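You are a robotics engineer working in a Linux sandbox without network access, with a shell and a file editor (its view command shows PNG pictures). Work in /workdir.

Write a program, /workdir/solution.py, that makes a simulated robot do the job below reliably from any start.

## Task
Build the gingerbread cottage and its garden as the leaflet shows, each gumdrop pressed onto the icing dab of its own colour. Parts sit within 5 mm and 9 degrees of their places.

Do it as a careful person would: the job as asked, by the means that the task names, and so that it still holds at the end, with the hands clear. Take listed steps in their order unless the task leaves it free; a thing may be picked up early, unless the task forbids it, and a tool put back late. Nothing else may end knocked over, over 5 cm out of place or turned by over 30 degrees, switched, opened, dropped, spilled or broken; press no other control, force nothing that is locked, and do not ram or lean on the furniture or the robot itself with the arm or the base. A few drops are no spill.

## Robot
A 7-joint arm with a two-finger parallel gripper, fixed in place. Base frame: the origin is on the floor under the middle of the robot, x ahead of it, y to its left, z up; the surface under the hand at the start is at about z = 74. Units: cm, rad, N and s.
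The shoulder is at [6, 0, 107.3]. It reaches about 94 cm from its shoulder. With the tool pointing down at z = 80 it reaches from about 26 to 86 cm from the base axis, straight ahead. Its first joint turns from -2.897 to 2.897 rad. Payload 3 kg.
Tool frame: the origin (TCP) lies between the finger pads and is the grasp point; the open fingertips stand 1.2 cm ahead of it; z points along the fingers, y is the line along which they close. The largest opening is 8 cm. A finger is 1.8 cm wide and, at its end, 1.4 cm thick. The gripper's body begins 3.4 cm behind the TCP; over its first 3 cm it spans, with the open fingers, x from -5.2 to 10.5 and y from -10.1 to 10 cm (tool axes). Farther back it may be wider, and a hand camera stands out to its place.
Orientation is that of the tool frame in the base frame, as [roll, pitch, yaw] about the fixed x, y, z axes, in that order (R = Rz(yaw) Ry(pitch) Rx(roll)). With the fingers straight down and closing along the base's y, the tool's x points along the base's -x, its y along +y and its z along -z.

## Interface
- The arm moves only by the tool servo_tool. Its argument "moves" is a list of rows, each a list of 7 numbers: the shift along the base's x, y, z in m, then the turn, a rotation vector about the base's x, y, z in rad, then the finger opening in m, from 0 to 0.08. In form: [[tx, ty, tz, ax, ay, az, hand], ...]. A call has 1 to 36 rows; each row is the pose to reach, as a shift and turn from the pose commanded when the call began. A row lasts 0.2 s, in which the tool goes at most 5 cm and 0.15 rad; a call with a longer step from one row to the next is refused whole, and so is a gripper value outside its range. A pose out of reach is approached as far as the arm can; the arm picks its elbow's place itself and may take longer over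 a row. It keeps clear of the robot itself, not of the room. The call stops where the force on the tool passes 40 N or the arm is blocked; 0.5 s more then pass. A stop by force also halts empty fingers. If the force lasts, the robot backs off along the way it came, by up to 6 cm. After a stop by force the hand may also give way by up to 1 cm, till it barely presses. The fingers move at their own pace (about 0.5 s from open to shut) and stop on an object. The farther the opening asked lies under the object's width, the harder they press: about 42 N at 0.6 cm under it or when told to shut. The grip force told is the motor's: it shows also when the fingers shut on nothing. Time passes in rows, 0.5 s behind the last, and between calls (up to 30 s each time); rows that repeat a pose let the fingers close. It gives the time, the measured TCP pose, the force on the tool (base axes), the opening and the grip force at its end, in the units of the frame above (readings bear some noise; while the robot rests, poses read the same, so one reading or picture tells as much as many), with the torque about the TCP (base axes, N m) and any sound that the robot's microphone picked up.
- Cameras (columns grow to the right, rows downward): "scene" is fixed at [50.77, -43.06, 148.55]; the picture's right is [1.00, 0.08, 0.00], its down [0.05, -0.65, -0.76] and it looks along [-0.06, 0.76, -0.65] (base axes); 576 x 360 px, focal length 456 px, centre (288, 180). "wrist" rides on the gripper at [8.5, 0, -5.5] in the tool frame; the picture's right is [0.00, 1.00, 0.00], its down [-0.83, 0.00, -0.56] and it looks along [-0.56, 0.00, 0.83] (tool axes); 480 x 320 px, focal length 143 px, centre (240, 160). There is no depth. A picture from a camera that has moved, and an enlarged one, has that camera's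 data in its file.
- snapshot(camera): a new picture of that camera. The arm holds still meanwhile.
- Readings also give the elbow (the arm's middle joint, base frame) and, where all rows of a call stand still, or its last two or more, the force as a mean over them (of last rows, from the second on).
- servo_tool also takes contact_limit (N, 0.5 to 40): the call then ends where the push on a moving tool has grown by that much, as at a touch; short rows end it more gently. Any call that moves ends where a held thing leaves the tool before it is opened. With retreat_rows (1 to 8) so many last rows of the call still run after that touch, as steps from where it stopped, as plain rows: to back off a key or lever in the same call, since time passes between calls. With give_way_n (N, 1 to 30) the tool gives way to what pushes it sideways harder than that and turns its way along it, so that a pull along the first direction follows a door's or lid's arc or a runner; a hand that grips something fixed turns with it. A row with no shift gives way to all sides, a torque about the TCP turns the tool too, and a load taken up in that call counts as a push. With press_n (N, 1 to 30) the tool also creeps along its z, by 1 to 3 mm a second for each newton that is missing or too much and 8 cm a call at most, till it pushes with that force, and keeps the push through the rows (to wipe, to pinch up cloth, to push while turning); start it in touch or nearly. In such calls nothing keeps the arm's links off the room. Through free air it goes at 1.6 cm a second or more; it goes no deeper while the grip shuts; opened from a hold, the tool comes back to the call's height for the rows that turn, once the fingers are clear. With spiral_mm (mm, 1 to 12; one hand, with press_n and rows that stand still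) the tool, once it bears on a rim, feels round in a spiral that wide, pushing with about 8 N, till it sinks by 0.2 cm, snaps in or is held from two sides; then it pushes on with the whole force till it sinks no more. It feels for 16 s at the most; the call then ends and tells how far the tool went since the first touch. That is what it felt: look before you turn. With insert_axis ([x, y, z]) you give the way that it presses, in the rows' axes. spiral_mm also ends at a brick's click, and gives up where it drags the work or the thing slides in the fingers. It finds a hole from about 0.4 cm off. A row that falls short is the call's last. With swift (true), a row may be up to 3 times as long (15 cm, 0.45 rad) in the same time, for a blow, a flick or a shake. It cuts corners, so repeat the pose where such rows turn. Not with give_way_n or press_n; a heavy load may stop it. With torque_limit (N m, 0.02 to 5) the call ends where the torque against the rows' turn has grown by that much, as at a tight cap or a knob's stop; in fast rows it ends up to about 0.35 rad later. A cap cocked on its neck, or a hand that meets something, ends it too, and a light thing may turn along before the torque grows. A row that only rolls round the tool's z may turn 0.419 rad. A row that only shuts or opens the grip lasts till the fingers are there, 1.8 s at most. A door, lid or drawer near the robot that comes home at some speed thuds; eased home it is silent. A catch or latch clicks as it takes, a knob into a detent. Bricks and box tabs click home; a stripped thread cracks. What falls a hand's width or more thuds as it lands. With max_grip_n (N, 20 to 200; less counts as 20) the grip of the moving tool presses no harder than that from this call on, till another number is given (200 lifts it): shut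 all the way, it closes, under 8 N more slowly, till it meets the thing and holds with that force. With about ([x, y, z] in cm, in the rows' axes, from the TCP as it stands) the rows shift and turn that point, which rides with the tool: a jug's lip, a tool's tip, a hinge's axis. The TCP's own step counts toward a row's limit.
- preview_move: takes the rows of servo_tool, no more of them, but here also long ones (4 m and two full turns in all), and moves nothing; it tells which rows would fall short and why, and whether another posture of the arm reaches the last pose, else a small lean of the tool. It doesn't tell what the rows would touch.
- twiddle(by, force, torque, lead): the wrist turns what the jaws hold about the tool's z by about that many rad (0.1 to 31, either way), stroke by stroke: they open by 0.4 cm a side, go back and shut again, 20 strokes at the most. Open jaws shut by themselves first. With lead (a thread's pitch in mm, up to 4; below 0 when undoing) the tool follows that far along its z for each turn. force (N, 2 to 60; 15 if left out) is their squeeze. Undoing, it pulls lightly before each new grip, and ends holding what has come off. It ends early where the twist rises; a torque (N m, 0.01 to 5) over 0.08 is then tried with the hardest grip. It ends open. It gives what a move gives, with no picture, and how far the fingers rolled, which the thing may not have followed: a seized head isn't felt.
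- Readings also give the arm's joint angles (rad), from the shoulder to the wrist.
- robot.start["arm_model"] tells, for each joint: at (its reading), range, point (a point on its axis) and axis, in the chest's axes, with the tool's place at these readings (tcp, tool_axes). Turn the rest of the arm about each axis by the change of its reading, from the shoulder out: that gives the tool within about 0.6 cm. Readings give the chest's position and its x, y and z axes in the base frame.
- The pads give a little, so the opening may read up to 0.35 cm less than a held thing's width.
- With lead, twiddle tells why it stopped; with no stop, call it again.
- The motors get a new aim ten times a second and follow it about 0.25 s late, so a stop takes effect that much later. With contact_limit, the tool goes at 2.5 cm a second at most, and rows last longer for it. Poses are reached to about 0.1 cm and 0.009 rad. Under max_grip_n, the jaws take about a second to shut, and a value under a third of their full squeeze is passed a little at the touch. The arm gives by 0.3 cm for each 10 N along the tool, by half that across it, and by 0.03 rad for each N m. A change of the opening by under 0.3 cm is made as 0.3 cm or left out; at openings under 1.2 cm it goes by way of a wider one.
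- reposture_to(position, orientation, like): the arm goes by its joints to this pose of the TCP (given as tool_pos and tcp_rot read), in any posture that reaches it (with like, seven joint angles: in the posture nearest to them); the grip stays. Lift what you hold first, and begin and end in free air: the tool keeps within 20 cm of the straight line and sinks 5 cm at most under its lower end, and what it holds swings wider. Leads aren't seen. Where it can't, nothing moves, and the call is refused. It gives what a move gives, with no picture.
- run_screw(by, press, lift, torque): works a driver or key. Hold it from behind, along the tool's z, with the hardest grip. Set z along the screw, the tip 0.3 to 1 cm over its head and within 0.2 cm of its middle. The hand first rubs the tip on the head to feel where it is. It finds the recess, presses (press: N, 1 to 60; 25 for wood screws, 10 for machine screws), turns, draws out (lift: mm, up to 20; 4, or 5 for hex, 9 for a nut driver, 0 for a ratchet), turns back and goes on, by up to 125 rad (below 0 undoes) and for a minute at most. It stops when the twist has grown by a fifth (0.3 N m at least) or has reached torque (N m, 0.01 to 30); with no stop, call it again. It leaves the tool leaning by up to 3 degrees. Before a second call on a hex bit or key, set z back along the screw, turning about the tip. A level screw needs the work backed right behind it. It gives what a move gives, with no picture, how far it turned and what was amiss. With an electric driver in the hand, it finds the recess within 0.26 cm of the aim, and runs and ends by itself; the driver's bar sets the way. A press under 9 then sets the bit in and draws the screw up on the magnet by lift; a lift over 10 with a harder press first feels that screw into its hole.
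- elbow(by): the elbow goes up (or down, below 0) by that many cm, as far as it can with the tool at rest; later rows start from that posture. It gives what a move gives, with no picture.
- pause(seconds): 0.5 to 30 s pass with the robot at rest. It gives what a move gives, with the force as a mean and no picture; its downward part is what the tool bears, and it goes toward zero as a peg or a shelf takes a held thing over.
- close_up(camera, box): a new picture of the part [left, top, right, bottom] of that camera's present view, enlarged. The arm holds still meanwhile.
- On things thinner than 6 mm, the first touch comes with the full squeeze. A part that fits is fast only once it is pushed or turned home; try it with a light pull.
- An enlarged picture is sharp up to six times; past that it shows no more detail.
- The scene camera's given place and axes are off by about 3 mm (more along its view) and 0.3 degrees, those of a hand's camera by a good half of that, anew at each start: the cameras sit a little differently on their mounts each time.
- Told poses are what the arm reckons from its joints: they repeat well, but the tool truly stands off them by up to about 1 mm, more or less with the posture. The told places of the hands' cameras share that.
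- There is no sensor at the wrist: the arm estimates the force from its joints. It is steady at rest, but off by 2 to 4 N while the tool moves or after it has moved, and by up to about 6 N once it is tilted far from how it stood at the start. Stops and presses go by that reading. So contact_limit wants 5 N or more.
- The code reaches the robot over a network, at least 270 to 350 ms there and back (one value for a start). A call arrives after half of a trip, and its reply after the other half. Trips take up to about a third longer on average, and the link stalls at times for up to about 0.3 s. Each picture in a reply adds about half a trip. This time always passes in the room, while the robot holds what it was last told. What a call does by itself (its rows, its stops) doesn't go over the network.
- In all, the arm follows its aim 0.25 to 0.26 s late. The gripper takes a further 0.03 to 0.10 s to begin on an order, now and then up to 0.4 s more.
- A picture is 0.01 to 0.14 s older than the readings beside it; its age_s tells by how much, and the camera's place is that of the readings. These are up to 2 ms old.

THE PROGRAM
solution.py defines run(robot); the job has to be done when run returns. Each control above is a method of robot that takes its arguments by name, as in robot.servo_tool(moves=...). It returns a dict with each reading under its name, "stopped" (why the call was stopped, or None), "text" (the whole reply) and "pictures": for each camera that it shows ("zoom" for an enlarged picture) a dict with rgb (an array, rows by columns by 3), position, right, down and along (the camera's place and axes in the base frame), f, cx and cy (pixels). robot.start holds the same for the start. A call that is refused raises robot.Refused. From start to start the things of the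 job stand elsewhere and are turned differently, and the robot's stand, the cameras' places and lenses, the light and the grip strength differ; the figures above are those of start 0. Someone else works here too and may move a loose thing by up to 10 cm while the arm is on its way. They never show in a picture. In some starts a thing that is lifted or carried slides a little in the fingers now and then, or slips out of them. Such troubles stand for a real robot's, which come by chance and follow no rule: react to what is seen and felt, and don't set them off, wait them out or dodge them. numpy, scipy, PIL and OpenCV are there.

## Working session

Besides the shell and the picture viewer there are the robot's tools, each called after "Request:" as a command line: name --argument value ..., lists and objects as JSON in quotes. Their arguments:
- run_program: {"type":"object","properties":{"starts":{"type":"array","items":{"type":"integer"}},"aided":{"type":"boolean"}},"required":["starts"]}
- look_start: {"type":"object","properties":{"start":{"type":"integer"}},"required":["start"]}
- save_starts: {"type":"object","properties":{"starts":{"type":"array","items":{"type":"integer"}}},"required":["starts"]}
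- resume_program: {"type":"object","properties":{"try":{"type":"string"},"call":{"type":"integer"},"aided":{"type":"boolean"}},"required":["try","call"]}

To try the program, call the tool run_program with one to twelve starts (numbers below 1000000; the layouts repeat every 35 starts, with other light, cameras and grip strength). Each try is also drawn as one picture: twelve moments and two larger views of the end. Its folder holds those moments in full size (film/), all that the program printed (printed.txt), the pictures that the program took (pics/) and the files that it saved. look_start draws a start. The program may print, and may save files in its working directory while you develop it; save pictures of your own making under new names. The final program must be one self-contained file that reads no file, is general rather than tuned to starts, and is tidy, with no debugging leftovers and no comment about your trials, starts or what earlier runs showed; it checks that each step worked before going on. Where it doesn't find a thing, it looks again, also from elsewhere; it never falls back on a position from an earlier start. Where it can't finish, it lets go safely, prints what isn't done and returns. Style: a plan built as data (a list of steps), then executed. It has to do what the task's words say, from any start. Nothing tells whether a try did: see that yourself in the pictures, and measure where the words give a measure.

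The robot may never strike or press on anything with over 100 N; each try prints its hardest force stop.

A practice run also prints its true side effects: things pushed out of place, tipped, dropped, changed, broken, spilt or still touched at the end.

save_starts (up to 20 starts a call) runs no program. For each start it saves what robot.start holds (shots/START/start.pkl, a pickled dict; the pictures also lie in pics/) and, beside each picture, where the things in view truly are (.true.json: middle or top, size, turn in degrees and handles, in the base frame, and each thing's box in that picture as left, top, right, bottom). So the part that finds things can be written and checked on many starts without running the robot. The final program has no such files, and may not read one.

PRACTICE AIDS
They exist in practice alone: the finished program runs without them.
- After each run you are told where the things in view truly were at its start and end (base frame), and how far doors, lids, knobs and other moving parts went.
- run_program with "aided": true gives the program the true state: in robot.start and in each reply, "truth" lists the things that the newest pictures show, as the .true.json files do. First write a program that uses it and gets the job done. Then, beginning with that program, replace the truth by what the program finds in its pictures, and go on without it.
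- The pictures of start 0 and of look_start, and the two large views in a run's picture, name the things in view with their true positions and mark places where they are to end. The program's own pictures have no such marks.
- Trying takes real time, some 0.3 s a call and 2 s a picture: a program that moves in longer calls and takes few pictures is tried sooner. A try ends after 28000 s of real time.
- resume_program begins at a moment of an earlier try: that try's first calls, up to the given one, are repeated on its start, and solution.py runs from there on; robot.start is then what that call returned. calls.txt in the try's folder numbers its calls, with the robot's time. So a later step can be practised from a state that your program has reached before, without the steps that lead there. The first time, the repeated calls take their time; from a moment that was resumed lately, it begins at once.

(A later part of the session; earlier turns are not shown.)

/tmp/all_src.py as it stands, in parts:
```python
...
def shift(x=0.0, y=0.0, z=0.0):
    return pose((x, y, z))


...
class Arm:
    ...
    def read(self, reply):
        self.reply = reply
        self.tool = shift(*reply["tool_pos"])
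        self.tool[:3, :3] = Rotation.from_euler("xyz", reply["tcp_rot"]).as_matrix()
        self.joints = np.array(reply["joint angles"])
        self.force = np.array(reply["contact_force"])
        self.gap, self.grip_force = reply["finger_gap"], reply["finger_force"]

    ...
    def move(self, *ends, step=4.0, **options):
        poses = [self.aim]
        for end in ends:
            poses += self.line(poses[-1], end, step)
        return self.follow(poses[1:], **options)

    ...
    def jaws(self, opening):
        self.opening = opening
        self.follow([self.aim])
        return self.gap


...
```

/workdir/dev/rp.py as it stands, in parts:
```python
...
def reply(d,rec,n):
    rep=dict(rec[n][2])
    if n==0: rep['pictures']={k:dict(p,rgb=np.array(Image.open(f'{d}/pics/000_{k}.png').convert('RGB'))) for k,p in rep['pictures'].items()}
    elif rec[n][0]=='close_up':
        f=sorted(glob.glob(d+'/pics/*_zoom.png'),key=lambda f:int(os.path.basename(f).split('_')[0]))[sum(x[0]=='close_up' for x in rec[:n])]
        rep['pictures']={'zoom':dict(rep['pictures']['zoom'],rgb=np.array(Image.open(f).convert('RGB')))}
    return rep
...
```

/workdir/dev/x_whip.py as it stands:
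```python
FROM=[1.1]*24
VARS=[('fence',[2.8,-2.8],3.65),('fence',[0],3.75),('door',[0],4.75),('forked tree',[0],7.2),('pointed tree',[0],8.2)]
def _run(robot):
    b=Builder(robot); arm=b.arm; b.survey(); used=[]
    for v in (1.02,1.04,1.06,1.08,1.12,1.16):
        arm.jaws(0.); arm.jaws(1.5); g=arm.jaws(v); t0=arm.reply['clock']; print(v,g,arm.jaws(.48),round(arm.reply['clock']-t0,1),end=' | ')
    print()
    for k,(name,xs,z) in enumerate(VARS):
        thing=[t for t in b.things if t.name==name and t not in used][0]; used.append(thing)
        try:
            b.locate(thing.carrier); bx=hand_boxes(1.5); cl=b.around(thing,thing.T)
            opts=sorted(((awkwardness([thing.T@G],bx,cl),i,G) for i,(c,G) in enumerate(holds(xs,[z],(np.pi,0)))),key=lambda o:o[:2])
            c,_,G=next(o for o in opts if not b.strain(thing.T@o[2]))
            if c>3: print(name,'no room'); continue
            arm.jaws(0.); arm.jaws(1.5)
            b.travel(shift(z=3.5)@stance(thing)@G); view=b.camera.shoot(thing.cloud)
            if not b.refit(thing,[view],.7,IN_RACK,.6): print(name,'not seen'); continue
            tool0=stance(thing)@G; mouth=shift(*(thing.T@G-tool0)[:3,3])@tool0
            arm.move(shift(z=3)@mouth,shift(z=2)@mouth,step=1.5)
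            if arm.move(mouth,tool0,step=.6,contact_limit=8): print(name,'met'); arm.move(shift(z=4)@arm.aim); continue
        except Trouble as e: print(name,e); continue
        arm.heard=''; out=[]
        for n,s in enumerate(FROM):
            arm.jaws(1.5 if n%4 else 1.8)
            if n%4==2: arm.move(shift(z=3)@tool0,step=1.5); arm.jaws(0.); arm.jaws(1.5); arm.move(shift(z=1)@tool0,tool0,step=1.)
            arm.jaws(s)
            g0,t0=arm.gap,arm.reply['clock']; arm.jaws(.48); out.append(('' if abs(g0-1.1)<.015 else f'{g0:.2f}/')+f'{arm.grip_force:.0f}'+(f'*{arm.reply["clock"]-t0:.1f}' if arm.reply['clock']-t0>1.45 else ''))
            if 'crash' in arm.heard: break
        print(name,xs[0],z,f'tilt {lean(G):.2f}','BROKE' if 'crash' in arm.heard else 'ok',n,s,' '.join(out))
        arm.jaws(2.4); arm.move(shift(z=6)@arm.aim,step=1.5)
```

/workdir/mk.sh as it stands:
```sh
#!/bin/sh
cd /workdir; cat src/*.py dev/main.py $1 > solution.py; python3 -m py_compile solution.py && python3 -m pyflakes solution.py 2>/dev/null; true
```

Request:
run_program --starts '[119,115,159]' --aided true

```text
start 119: the program ran to its end; ended at 342 s after 229 calls; force stops 0; side effects: gb fence0 broken; gb fence1 broken; gb tree1 broken; gb door broken; picture: runs/057_start119/film.png
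truly, at the start (base frame, cm): iced cake board middle [48.6, 56.1, 75.1], turned -44.0 degrees; gingerbread side wall middle [27.0, 74.1, 78.2], turned 43.0 degrees; doorway gable middle [21.9, 79.6, 79.7], turned 43.0 degrees; gingerbread roof panel middle [18.0, 60.6, 75.0], turned 55.0 degrees; gingerbread fence middle [64.7, 45.5, 76.9], turned 48.0 degrees; gingerbread side wall middle [29.6, 71.3, 78.2], turned 43.0 degrees; window gable middle [24.5, 76.9, 79.7], turned 43.0 degrees; gingerbread roof panel middle [3.1, 83.0, 75.0], turned -175.0 degrees; gingerbread fence middle [67.4, 43.1, 76.9], turned 48.0 degrees; forked tree half middle [75.4, 35.8, 78.8], turned 48.0 degrees; pointed tree half middle [72.7, 38.2, 79.1], turned 48.0 degrees; red gingerbread door middle [70.1, 40.7, 77.3], turned 48.0 degrees; wafer roll middle [52.3, 25.6, 74.7], turned -132.0 degrees; red gumdrop middle [26.7, 45.8, 75.0], turned 164.0 degrees; yellow gumdrop middle [59.2, 29.3, 75.5], turned -166.0 degrees; green gumdrop middle [61.3, 37.4, 75.5], turned -114.0 degrees
truly, at the end (base frame, cm): iced cake board middle [48.6, 56.1, 75.1], turned -44.0 degrees; gingerbread side wall middle [27.0, 74.1, 78.2], turned 43.0 degrees; doorway gable middle [21.9, 79.6, 79.7], turned 43.0 degrees; gingerbread roof panel middle [18.0, 60.6, 75.0], turned 55.0 degrees; gingerbread fence middle [148.5, -1866.8, -5997.9], turned 48.0 degrees; gingerbread side wall middle [29.6, 71.3, 78.2], turned 43.0 degrees; window gable middle [24.5, 76.9, 79.7], turned 43.0 degrees; gingerbread roof panel middle [3.1, 83.0, 75.0], turned -175.0 degrees; gingerbread fence middle [-134.4, -2149.6, -5997.9], turned 47.0 degrees; forked tree half middle [75.3, 35.8, 78.8], turned 47.0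 degrees; pointed tree half middle [72.7, 38.3, 79.1], turned 46.0 degrees; red gingerbread door middle [-346.5, -2361.7, -5997.5], turned 48.0 degrees; wafer roll middle [52.3, 25.6, 74.7], turned -132.0 degrees; red gumdrop middle [26.7, 45.8, 75.0], turned 164.0 degrees; yellow gumdrop middle [59.2, 29.3, 75.5], turned -166.0 degrees; green gumdrop middle [61.3, 37.4, 75.5], turned -114.0 degrees
1.02 1.0 0.4 1.2 | 1.04 1.0 0.4 1.0 | 1.06 1.09 0.4 1.0 | 1.08 1.09 0.4 1.2 | 1.12 1.09 0.4 1.2 | 1.16 1.2 0.4 1.2 | 
fence 2.8 3.65 tilt 0.30 BROKE 1 1.1 8 22*1.9
fence 0 3.75 tilt 0.00 BROKE 1 1.1 8 19*1.9
door 0 4.75 tilt 0.75 BROKE 1 1.1 7 1.08/20*1.9
forked tree 0 7.2 tilt 0.00 ok 23 1.1 8 8 8 8 8 8 8 8 8 8 8 8 8 8 8 7 7 8 8 8 7 8 8 7
pointed tree 0 8.2 tilt 0.00 BROKE 5 1.1 7 8 7 8 8 5*2.0

start 115: the program ran to its end; ended at 243 s after 139 calls; force stops 0; side effects: gb fence0 broken; gb fence1 broken; gb tree0 broken; gb tree1 broken; gb door broken; picture: runs/057_start115/film.png
truly, at the start (base frame, cm): iced cake board middle [52.9, -3.9, 75.1], turned 15.0 degrees; gingerbread side wall middle [65.4, 21.4, 78.2], turned 11.0 degrees; doorway gable middle [63.9, 28.8, 79.7], turned 11.0 degrees; gingerbread roof panel middle [47.5, 44.9, 75.0], turned 154.0 degrees; gingerbread fence middle [62.9, -31.6, 76.9], turned 5.0 degrees; gingerbread side wall middle [66.1, 17.6, 78.2], turned 11.0 degrees; window gable middle [64.6, 25.1, 79.7], turned 11.0 degrees; gingerbread roof panel middle [44.7, 24.3, 75.0], turned -116.0 degrees; gingerbread fence middle [63.2, -35.2, 76.9], turned 5.0 degrees; forked tree half middle [64.0, -46.0, 78.8], turned 5.0 degrees; pointed tree half middle [63.7, -42.4, 79.1], turned 5.0 degrees; red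 gingerbread door middle [63.4, -38.8, 77.3], turned 5.0 degrees; wafer roll middle [39.2, -29.3, 74.7], turned -167.0 degrees; red gumdrop middle [51.2, -26.9, 75.5], turned -154.0 degrees; yellow gumdrop middle [77.1, -31.2, 75.0], turned -33.0 degrees; green gumdrop middle [72.3, -24.5, 75.0], turned 178.0 degrees
truly, at the end (base frame, cm): iced cake board middle [52.9, -3.9, 75.1], turned 15.0 degrees; gingerbread side wall middle [65.4, 21.4, 78.2], turned 11.0 degrees; doorway gable middle [63.9, 28.8, 79.7], turned 11.0 degrees; gingerbread roof panel middle [47.5, 44.9, 75.0], turned 154.0 degrees; gingerbread fence middle [-1230.6, -1434.5, -5997.9], turned 5.0 degrees; gingerbread side wall middle [66.1, 17.6, 78.2], turned 11.0 degrees; window gable middle [64.6, 25.1, 79.7], turned 11.0 degrees; gingerbread roof panel middle [44.7, 24.3, 75.0], turned -116.0 degrees; gingerbread fence middle [-1630.6, -1434.3, -5997.9], turned 4.0 degrees; forked tree half middle [64.0, -46.0, 78.8], turned 4.0 degrees; pointed tree half middle [63.7, -42.4, 79.1], turned 4.0 degrees; red gingerbread door middle [-1930.6, -1434.2, -5997.5], turned 5.0 degrees; wafer roll middle [39.2, -29.3, 74.7], turned -167.0 degrees; red gumdrop middle [51.2, -26.9, 75.5], turned -154.0 degrees; yellow gumdrop middle [77.1, -31.2, 75.0], turned -33.0 degrees; green gumdrop middle [72.3, -24.5, 75.0], turned 178.0 degrees
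1.02 0.99 0.39 1.0 | 1.04 0.99 0.39 1.2 | 1.06 1.1 0.39 1.2 | 1.08 1.1 0.39 1.2 | 1.12 1.1 0.39 1.0 | 1.16 1.2 0.39 1.1 | 
fence 2.8 3.65 tilt 0.30 BROKE 1 1.1 8 1.08/41
fence 0 3.75 tilt 0.00 BROKE 4 1.1 8 1.08/10 9 1.08/9 1.08/35*1.5
door 0 4.75 tilt 0.75 BROKE 1 1.1 7 1.08/0*1.5
forked tree 0 7.2 tilt 0.00 BROKE 1 1.1 8 1.08/5*1.8
pointed tree 0 8.2 tilt 0.00 BROKE 1 1.1 8 1.08/6*1.9

start 159: the program ran to its end; ended at 599 s after 395 calls; force stops 0; side effects: gb fence1 broken; gb door broken; picture: runs/057_start159/film.png
truly, at the start (base frame, cm): iced cake board middle [39.3, 48.5, 75.1], turned 136.0 degrees; gingerbread side wall middle [19.0, 66.4, 78.2], turned 63.0 degrees; doorway gable middle [12.2, 69.8, 79.7], turned 63.0 degrees; gingerbread roof panel middle [12.7, 45.1, 75.0], turned -141.0 degrees; gingerbread fence middle [65.1, 39.9, 76.9], turned 17.0 degrees; gingerbread side wall middle [22.3, 64.6, 78.2], turned 63.0 degrees; window gable middle [15.6, 68.1, 79.7], turned 63.0 degrees; gingerbread roof panel middle [-5.7, 71.0, 75.0], turned 92.0 degrees; gingerbread fence middle [66.2, 36.5, 76.9], turned 17.0 degrees; forked tree half middle [69.4, 26.2, 78.8], turned 17.0 degrees; pointed tree half middle [68.4, 29.6, 79.1], turned 17.0 degrees; red gingerbread door middle [67.3, 33.0, 77.3], turned 17.0 degrees; wafer roll middle [37.0, 22.4, 74.7], turned 144.0 degrees; red gumdrop middle [38.0, 13.8, 75.0], turned 7.0 degrees; yellow gumdrop middle [33.1, 33.1, 75.0], turned -24.0 degrees; green gumdrop middle [43.5, 13.2, 75.0], turned 123.0 degrees
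truly, at the end (base frame, cm): iced cake board middle [39.3, 48.5, 75.1], turned 136.0 degrees; gingerbread side wall middle [19.0, 66.4, 78.2], turned 63.0 degrees; doorway gable middle [12.2, 69.8, 79.7], turned 63.0 degrees; gingerbread roof panel middle [12.7, 45.1, 75.0], turned -141.0 degrees; gingerbread fence middle [65.1, 39.9, 76.9], turned 17.0 degrees; gingerbread side wall middle [22.3, 64.6, 78.2], turned 63.0 degrees; window gable middle [15.6, 68.1, 79.7], turned 63.0 degrees; gingerbread roof panel middle [-5.7, 71.0, 75.0], turned 92.0 degrees; gingerbread fence middle [-145.0, -2160.2, -5997.9], turned 17.0 degrees; forked tree half middle [69.4, 26.1, 78.8], turned 18.0 degrees; pointed tree half middle [68.5, 29.6, 79.1], turned 17.0 degrees; red gingerbread door middle [-357.1, -2372.4, -5997.5], turned 17.0 degrees; yellow gumdrop middle [33.1, 33.1, 75.0], turned -24.0 degrees; purple gumdrop middle [26.0, 40.1, 75.0], turned 179.0 degrees; narrow slotted block middle [67.3, 33.0, 75.0], turned -73.0 degrees; blue sweet tile middle [52.8, 18.9, 74.5], turned -45.0 degrees
1.02 0.99 0.4 1.2 | 1.04 0.99 0.4 1.3 | 1.06 1.1 0.4 1.4 | 1.08 1.1 0.4 1.1 | 1.12 1.1 0.4 1.3 | 1.16 1.21 0.4 1.2 | 
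fence 2.8 3.65 tilt 0.30 BROKE 1 1.1 6 30*2.0
fence 0 3.75 tilt 0.00 ok 23 1.1 6 7 6 6 6 7 6 6 6 6 6 6 6 6 6 6 6 6 6 6 6 7*1.5 6 6
door 0 4.75 tilt 0.75 BROKE 1 1.1 5 27*1.9
forked tree 0 7.2 tilt 0.00 ok 23 1.1 6 6 6 6 7 6 6 6 6 6 6 7 7 7 6 7 7 6 6 6 6 6 6 7
pointed tree 0 8.2 tilt 0.00 ok 23 1.1 6 6 6 6 6 7 6 6 6 7 6 7 6 7 6 7 6 6 6 6 6 6 6 6
```

```bash
cd /workdir/dev && python3 - <<'E'
s=open('x_whip.py').read()
i=s.index("        for n,s in enumerate(FROM):"); j=s.index("            if 'crash' in arm.heard: break")
s=s[:i]+"""        for n,s in enumerate([1.0]*12):
            tool=tool0@shift(y=(.06*(-1)**n if k==1 else 0))
            if n: arm.jaws(1.5); arm.move(shift(z=3)@tool0,step=1.5); arm.jaws(0.); arm.jaws(1.5); arm.move(shift(z=1)@tool,tool,step=1.)
            g0=arm.jaws(s); t0=arm.reply['clock']; arm.jaws(.46); out.append(f'{g0:.2f}/{arm.grip_force:.0f}'+(f'*{arm.reply["clock"]-t0:.1f}' if arm.reply['clock']-t0>1.45 else ''))
"""+s[j:]
i=s.index("    for v in (1.02"); j=s.index("    for k,(name")
s=s[:i]+s[j:]
s=s.replace(",('forked tree',[0],7.2),('pointed tree',[0],8.2)","")
open('x_whip.py','w').write(s)
E
cd .. && ./mk.sh dev/x_whip.py
```

```text
(no output)
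```

Request:
run_program --starts '[119,115]' --aided true

```text
start 119: the program ran to its end; ended at 401 s after 285 calls; force stops 0; side effects: none; picture: runs/058_start119/film.png
truly, at the start (base frame, cm): iced cake board middle [48.6, 56.1, 75.1], turned -44.0 degrees; gingerbread side wall middle [27.0, 74.1, 78.2], turned 43.0 degrees; doorway gable middle [21.9, 79.6, 79.7], turned 43.0 degrees; gingerbread roof panel middle [18.0, 60.6, 75.0], turned 55.0 degrees; gingerbread fence middle [64.7, 45.5, 76.9], turned 48.0 degrees; gingerbread side wall middle [29.6, 71.3, 78.2], turned 43.0 degrees; window gable middle [24.5, 76.9, 79.7], turned 43.0 degrees; gingerbread roof panel middle [3.1, 83.0, 75.0], turned -175.0 degrees; gingerbread fence middle [67.4, 43.1, 76.9], turned 48.0 degrees; forked tree half middle [75.4, 35.8, 78.8], turned 48.0 degrees; pointed tree half middle [72.7, 38.2, 79.1], turned 48.0 degrees; red gingerbread door middle [70.1, 40.7, 77.3], turned 48.0 degrees; wafer roll middle [52.3, 25.6, 74.7], turned -132.0 degrees; red gumdrop middle [26.7, 45.8, 75.0], turned 164.0 degrees; yellow gumdrop middle [59.2, 29.3, 75.5], turned -166.0 degrees; green gumdrop middle [61.3, 37.4, 75.5], turned -114.0 degrees
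truly, at the end (base frame, cm): iced cake board middle [48.6, 56.1, 75.1], turned -44.0 degrees; gingerbread side wall middle [27.0, 74.1, 78.2], turned 43.0 degrees; doorway gable middle [21.9, 79.6, 79.7], turned 43.0 degrees; gingerbread roof panel middle [18.0, 60.6, 75.0], turned 55.0 degrees; gingerbread fence middle [64.8, 45.5, 76.9], turned 48.0 degrees; gingerbread side wall middle [29.6, 71.3, 78.2], turned 43.0 degrees; window gable middle [24.5, 76.9, 79.7], turned 43.0 degrees; gingerbread roof panel middle [3.1, 83.0, 75.0], turned -175.0 degrees; gingerbread fence middle [67.4, 43.1, 76.9], turned 48.0 degrees; forked tree half middle [75.4, 35.8, 78.8], turned 48.0 degrees; pointed tree half middle [73.1, 37.9, 79.1], turned 48.0 degrees; red gingerbread door middle [70.1, 40.7, 77.3], turned 48.0 degrees; wafer roll middle [52.3, 25.6, 74.7], turned -132.0 degrees; red gumdrop middle [26.7, 45.8, 75.0], turned 164.0 degrees; yellow gumdrop middle [59.2, 29.3, 75.5], turned -166.0 degrees; green gumdrop middle [61.3, 37.4, 75.5], turned -114.0 degrees
fence 2.8 3.65 tilt 0.30 ok 11 1.0 1.00/8 1.00/7 1.00/7 1.00/7 1.00/7 1.00/7 1.00/7 1.00/7 1.00/7 1.00/7 1.00/8 1.00/8
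fence 0 3.75 tilt 0.00 ok 11 1.0 1.00/8 1.00/8 1.00/7 1.00/7 1.00/8 1.00/7 1.00/8 1.00/8 1.00/7 1.00/8 1.00/8 1.00/8
door 0 4.75 tilt 0.75 ok 11 1.0 1.00/7 1.00/8 1.00/7 1.00/7 1.00/7 1.00/7 1.00/7 1.00/7 1.00/7 1.00/7 1.00/7 1.00/7

start 115: the program ran to its end; ended at 343 s after 233 calls; force stops 0; side effects: gb fence0 broken; picture: runs/058_start115/film.png
truly, at the start (base frame, cm): iced cake board middle [52.9, -3.9, 75.1], turned 15.0 degrees; gingerbread side wall middle [65.4, 21.4, 78.2], turned 11.0 degrees; doorway gable middle [63.9, 28.8, 79.7], turned 11.0 degrees; gingerbread roof panel middle [47.5, 44.9, 75.0], turned 154.0 degrees; gingerbread fence middle [62.9, -31.6, 76.9], turned 5.0 degrees; gingerbread side wall middle [66.1, 17.6, 78.2], turned 11.0 degrees; window gable middle [64.6, 25.1, 79.7], turned 11.0 degrees; gingerbread roof panel middle [44.7, 24.3, 75.0], turned -116.0 degrees; gingerbread fence middle [63.2, -35.2, 76.9], turned 5.0 degrees; forked tree half middle [64.0, -46.0, 78.8], turned 5.0 degrees; pointed tree half middle [63.7, -42.4, 79.1], turned 5.0 degrees; red gingerbread door middle [63.4, -38.8, 77.3], turned 5.0 degrees; wafer roll middle [39.2, -29.3, 74.7], turned -167.0 degrees; red gumdrop middle [51.2, -26.9, 75.5], turned -154.0 degrees; yellow gumdrop middle [77.1, -31.2, 75.0], turned -33.0 degrees; green gumdrop middle [72.3, -24.5, 75.0], turned 178.0 degrees
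truly, at the end (base frame, cm): iced cake board middle [52.9, -3.9, 75.1], turned 15.0 degrees; gingerbread side wall middle [65.4, 21.4, 78.2], turned 11.0 degrees; doorway gable middle [63.9, 28.8, 79.7], turned 11.0 degrees; gingerbread roof panel middle [47.5, 44.9, 75.0], turned 154.0 degrees; gingerbread fence middle [-1230.6, -1434.5, -5997.9], turned 5.0 degrees; gingerbread side wall middle [66.1, 17.6, 78.2], turned 11.0 degrees; window gable middle [64.6, 25.1, 79.7], turned 11.0 degrees; gingerbread roof panel middle [44.7, 24.3, 75.0], turned -116.0 degrees; gingerbread fence middle [63.1, -35.1, 76.9], turned 5.0 degrees; forked tree half middle [64.0, -45.9, 78.8], turned 5.0 degrees; pointed tree half middle [63.8, -42.7, 79.1], turned 5.0 degrees; red gingerbread door middle [63.4, -38.7, 77.3], turned 5.0 degrees; wafer roll middle [39.2, -29.3, 74.7], turned -167.0 degrees; red gumdrop middle [51.2, -26.9, 75.5], turned -154.0 degrees; yellow gumdrop middle [77.1, -31.2, 75.0], turned -33.0 degrees; green gumdrop middle [72.3, -24.5, 75.0], turned 178.0 degrees
fence 2.8 3.65 tilt 0.30 ok 11 1.0 0.99/8 0.99/8 0.99/8 0.99/8 0.99/8 0.99/7 0.99/8 0.99/8 0.99/8 0.99/8 0.99/8 0.99/8
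fence 0 3.75 tilt 0.00 BROKE 3 1.0 0.99/8 0.99/8 0.99/9 0.99/0
door 0 4.75 tilt 0.75 ok 11 1.0 0.99/8 0.99/8 0.99/8 0.99/8 0.99/8 0.99/7 0.99/7 0.99/8 0.99/8 0.99/8 0.99/8 0.99/8
```

```bash
cd /workdir; ls; wc -l src/*; cat mk.sh; cat src/a_core.py
```

```text
__pycache__
dev
mk.sh
pics
runs
shots
solution.py
src
start0
stats.py
  221 src/a_core.py
  177 src/b_shapes.py
  270 src/c_view.py
  263 src/d_scene.py
   95 src/e_plan.py
  412 src/f_build.py
 1438 total
#!/bin/sh
cd /workdir; cat src/*.py dev/main.py $1 > solution.py; python3 -m py_compile solution.py && python3 -m pyflakes solution.py 2>/dev/null; true
import itertools
from collections import namedtuple

import cv2
import numpy as np
from scipy import ndimage
from scipy.spatial import cKDTree
from scipy.spatial.transform import Rotation

TABLE = 74.0
UP = np.array([0.0, 0.0, 1.0])


class Trouble(Exception):
    """Something didn't go as it should."""


# ------------------------------------------------------------------ poses (4 x 4, cm)

def pose(at=(0, 0, 0), turn=(0, 0, 0)):
    T = np.eye(4)
    T[:3, :3] = cv2.Rodrigues(np.array(turn, float))[0]
    T[:3, 3] = at
    return T


def shift(x=0.0, y=0.0, z=0.0):
    return pose((x, y, z))


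def rot(x=0.0, y=0.0, z=0.0):
    return pose(turn=(x, y, z))


def inv(T):
    U = np.eye(4)
    U[:3, :3] = T[:3, :3].T
    U[:3, 3] = -T[:3, :3].T @ T[:3, 3]
    return U


def apply(T, points):
    return np.asarray(points, float) @ T[:3, :3].T + T[:3, 3]


def rotvec(T):
    return Rotation.from_matrix(T[:3, :3]).as_rotvec()


def yaw_of(T):
    return np.arctan2(T[1, 0], T[0, 0])


def wrap(angle):
    return (angle + np.pi) % (2 * np.pi) - np.pi


def unit(v):
    return v / np.maximum(np.linalg.norm(v, axis=-1, keepdims=True), 1e-9)


def lean(tool):
    """How far the fingers point away from straight down."""
    return np.arctan2(np.hypot(*tool[:2, 2]), -tool[2, 2])


def hand_down(heading, tilt=0.0):
    """Fingers down, the camera looking along heading; tilt swings the fingers that way."""
    return rot(z=heading) @ rot(y=np.pi - tilt)


# ------------------------------------------------------------------ the arm

class Arm:
    """Kinematics and motion. Keeps the commanded pose, from which the rows count."""

    def __init__(self, robot):
        self.robot = robot
        start, model = robot.start, robot.start["arm_model"]
        chest = shift(*start["chest position"])
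        chest[:3, :3] = np.array(start["chest axes"]).T
        self.points = apply(chest, model["point"])
        self.axes = unit(np.array(model["axis"]) @ chest[:3, :3].T)
        self.zero = np.array(model["at"])
        self.limits = np.array(model["range"])
        self.shoulder = self.points[0]
        self.read(start)
        self.home = self.tool.copy()
        self.aim = self.tool.copy()
        self.opening = 8.0
        self.heard = ""
        self.trust = 0.0

    def read(self, reply):
        self.reply = reply
        self.tool = shift(*reply["tool_pos"])
        self.tool[:3, :3] = Rotation.from_euler("xyz", reply["tcp_rot"]).as_matrix()
        self.joints = np.array(reply["joint angles"])
        self.force = np.array(reply["contact_force"])
        self.gap, self.grip_force = reply["finger_gap"], reply["finger_force"]

    def rebase(self, seen):
        """Brings the commanded pose in line with the finer pose that comes with a picture."""
        position = self.trust * self.aim[:3, 3] + (1 - self.trust) * seen[:3, 3]
        self.aim = seen.copy()
        self.aim[:3, 3] = position
        self.trust = 0.4

    def azimuth(self, point):
        return np.arctan2(point[1] - self.shoulder[1], point[0] - self.shoulder[0])

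    def radius(self, point):
        return np.hypot(*(point[:2] - self.shoulder[:2]))

    def polar(self, azimuth, radius, z):
        return np.array([*(self.shoulder[:2] + radius * np.array([np.cos(azimuth), np.sin(azimuth)])), z])

    def forward(self, q):
        """The tool's pose, the joints' points and their axes at the angles q."""
        T, points, axes = np.eye(4), [], []
        for point, axis, angle in zip(self.points, self.axes, q - self.zero):
            points.append(apply(T, point))
            axes.append(T[:3, :3] @ axis)
            step = pose(turn=axis * angle)
            step[:3, 3] = point - step[:3, :3] @ point
            T = T @ step
        return T @ self.home, np.array(points), np.array(axes)

    def solve(self, T, margin=0.12):
        """Elbow-up joint angles for the pose T, or None if it needs a joint within margin of its stop or a stretched arm."""
        azimuth = self.azimuth(T[:3, 3])
        middle = self.limits[6].mean()
        roll = middle + wrap(azimuth - np.arctan2(-T[0, 1], T[1, 1]) - middle)
        q = np.array([azimuth, 0.5, 0.0, 1.6, 0.0, 1.0, roll])
        low, high = self.limits[:, 0] + margin, self.limits[:, 1] - margin
        low[3] = 0.53 + margin
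        for _ in range(40):
            now, points, axes = self.forward(q)
            error = np.r_[T[:3, 3] - now[:3, 3], 30 * rotvec(T @ inv(now))]
            if np.abs(error).max() < 0.05:
                q[6] = middle + wrap(q[6] - middle)
                return q if low[6] < q[6] < high[6] else None
            J = np.c_[np.cross(axes, now[:3, 3] - points), 30 * axes].T
            step = J.T @ np.linalg.solve(J @ J.T + 2 * np.eye(6), error)
            q += step * min(1, 0.5 / np.abs(step).max())
            q[:6] = np.clip(q[:6], low[:6], high[:6])
        return None

    def line(self, start, end, step=4.0, swing=0.13):
        """Poses along the straight way from start to end."""
        way, turn = end[:3, 3] - start[:3, 3], rotvec(end @ inv(start))
        count = int(max(1, np.ceil(np.linalg.norm(way) / step), np.ceil(np.linalg.norm(turn) / swing)))
        poses = []
        for share in np.arange(1, count + 1) / count:
            T = pose(turn=turn * share) @ start
            T[:3, 3] = start[:3, 3] + way * share
            poses.append(T)
        return poses

    def arc(self, start, end, joints, inward):
        """Poses round the shoulder from start to end, rolling the way that leads to the joint angles."""
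        (a, lean_a, heading_a), (b, lean_b, heading_b) = (self.stance(T) for T in (start, end))
        b[0] = a[0] + wrap(b[0] - a[0])
        likely = b[0] - a[0] - (0 if joints is None else joints[6] - self.joints[6])
        spin = likely + wrap(heading_b - heading_a - likely)
        length = np.linalg.norm((b - a) * [max(a[1], b[1]), 1, 1]) + 3 * inward
        turning = abs(spin) + np.linalg.norm(lean_b - lean_a) + abs(b[0] - a[0] - spin) * max(lean(start), lean(end))
        count = int(np.ceil(max(length / 3.6, turning / 0.125)))
        poses = []
        for share in [*(np.arange(count) + 0.5) / max(count, 1), 1]:
            azimuth, radius, z = a + (b - a) * share
            tip = rot(z=azimuth)[:3, :3] @ (lean_a + (lean_b - lean_a) * share)
            at = self.polar(azimuth, radius - inward * np.sin(np.pi * share), z)
            poses.append(pose(at, tip) @ hand_down(heading_a + spin * share))
        return poses

    def stance(self, T):
        """A pose as its azimuth, radius and height, the turn that tips it (in axes that turn with the azimuth), its heading."""
        tip = unit(np.cross(-UP, T[:3, 2])) * lean(T)
        azimuth = self.azimuth(T[:3, 3])
        return (np.array([azimuth, self.radius(T[:3, 3]), T[2, 3]]), rot(z=-azimuth)[:3, :3] @ tip,
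                yaw_of(pose(turn=-tip) @ T) + np.pi)

    def follow(self, poses, **options):
        """Sends the poses as rows. Returns why the arm stopped, or None."""
        poses = list(poses)
        while poses:
            rows = []
            while poses and len(rows) < 36:
                turn = rotvec(poses[0] @ inv(self.aim))
                if rows and np.linalg.norm(turn) > 2.9:
                    break
                last = poses.pop(0)
                rows.append([*(last[:3, 3] - self.aim[:3, 3]) / 100, *turn, self.opening / 100])
            self.read(self.robot.servo_tool(moves=[[float(v) for v in row] for row in rows], **options))
            self.heard += "".join(line for line in self.reply["text"].splitlines() if "heard" in line)
            astray = np.linalg.norm(self.tool[:3, 3] - last[:3, 3]) > 1.0 + 0.08 * np.linalg.norm(self.force)
            if self.reply["stopped"] or astray:
                self.aim, self.trust = self.tool.copy(), 0.0
                return self.reply["stopped"] or "fell short"
            if np.abs(last - self.aim).max() > 2:
                self.trust = 0.0
            self.aim = last
        return None

    def move(self, *ends, step=4.0, **options):
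        poses = [self.aim]
        for end in ends:
            poses += self.line(poses[-1], end, step)
        return self.follow(poses[1:], **options)

    def raise_elbow(self):
        """Brings back an elbow that has wandered off sideways."""
        if abs(self.joints[2]) > 0.6:
            self.read(self.robot.elbow(by=30))
            self.aim, self.trust = self.tool.copy(), 0.0

    def jaws(self, opening):
        self.opening = opening
        self.follow([self.aim])
        return self.gap
```

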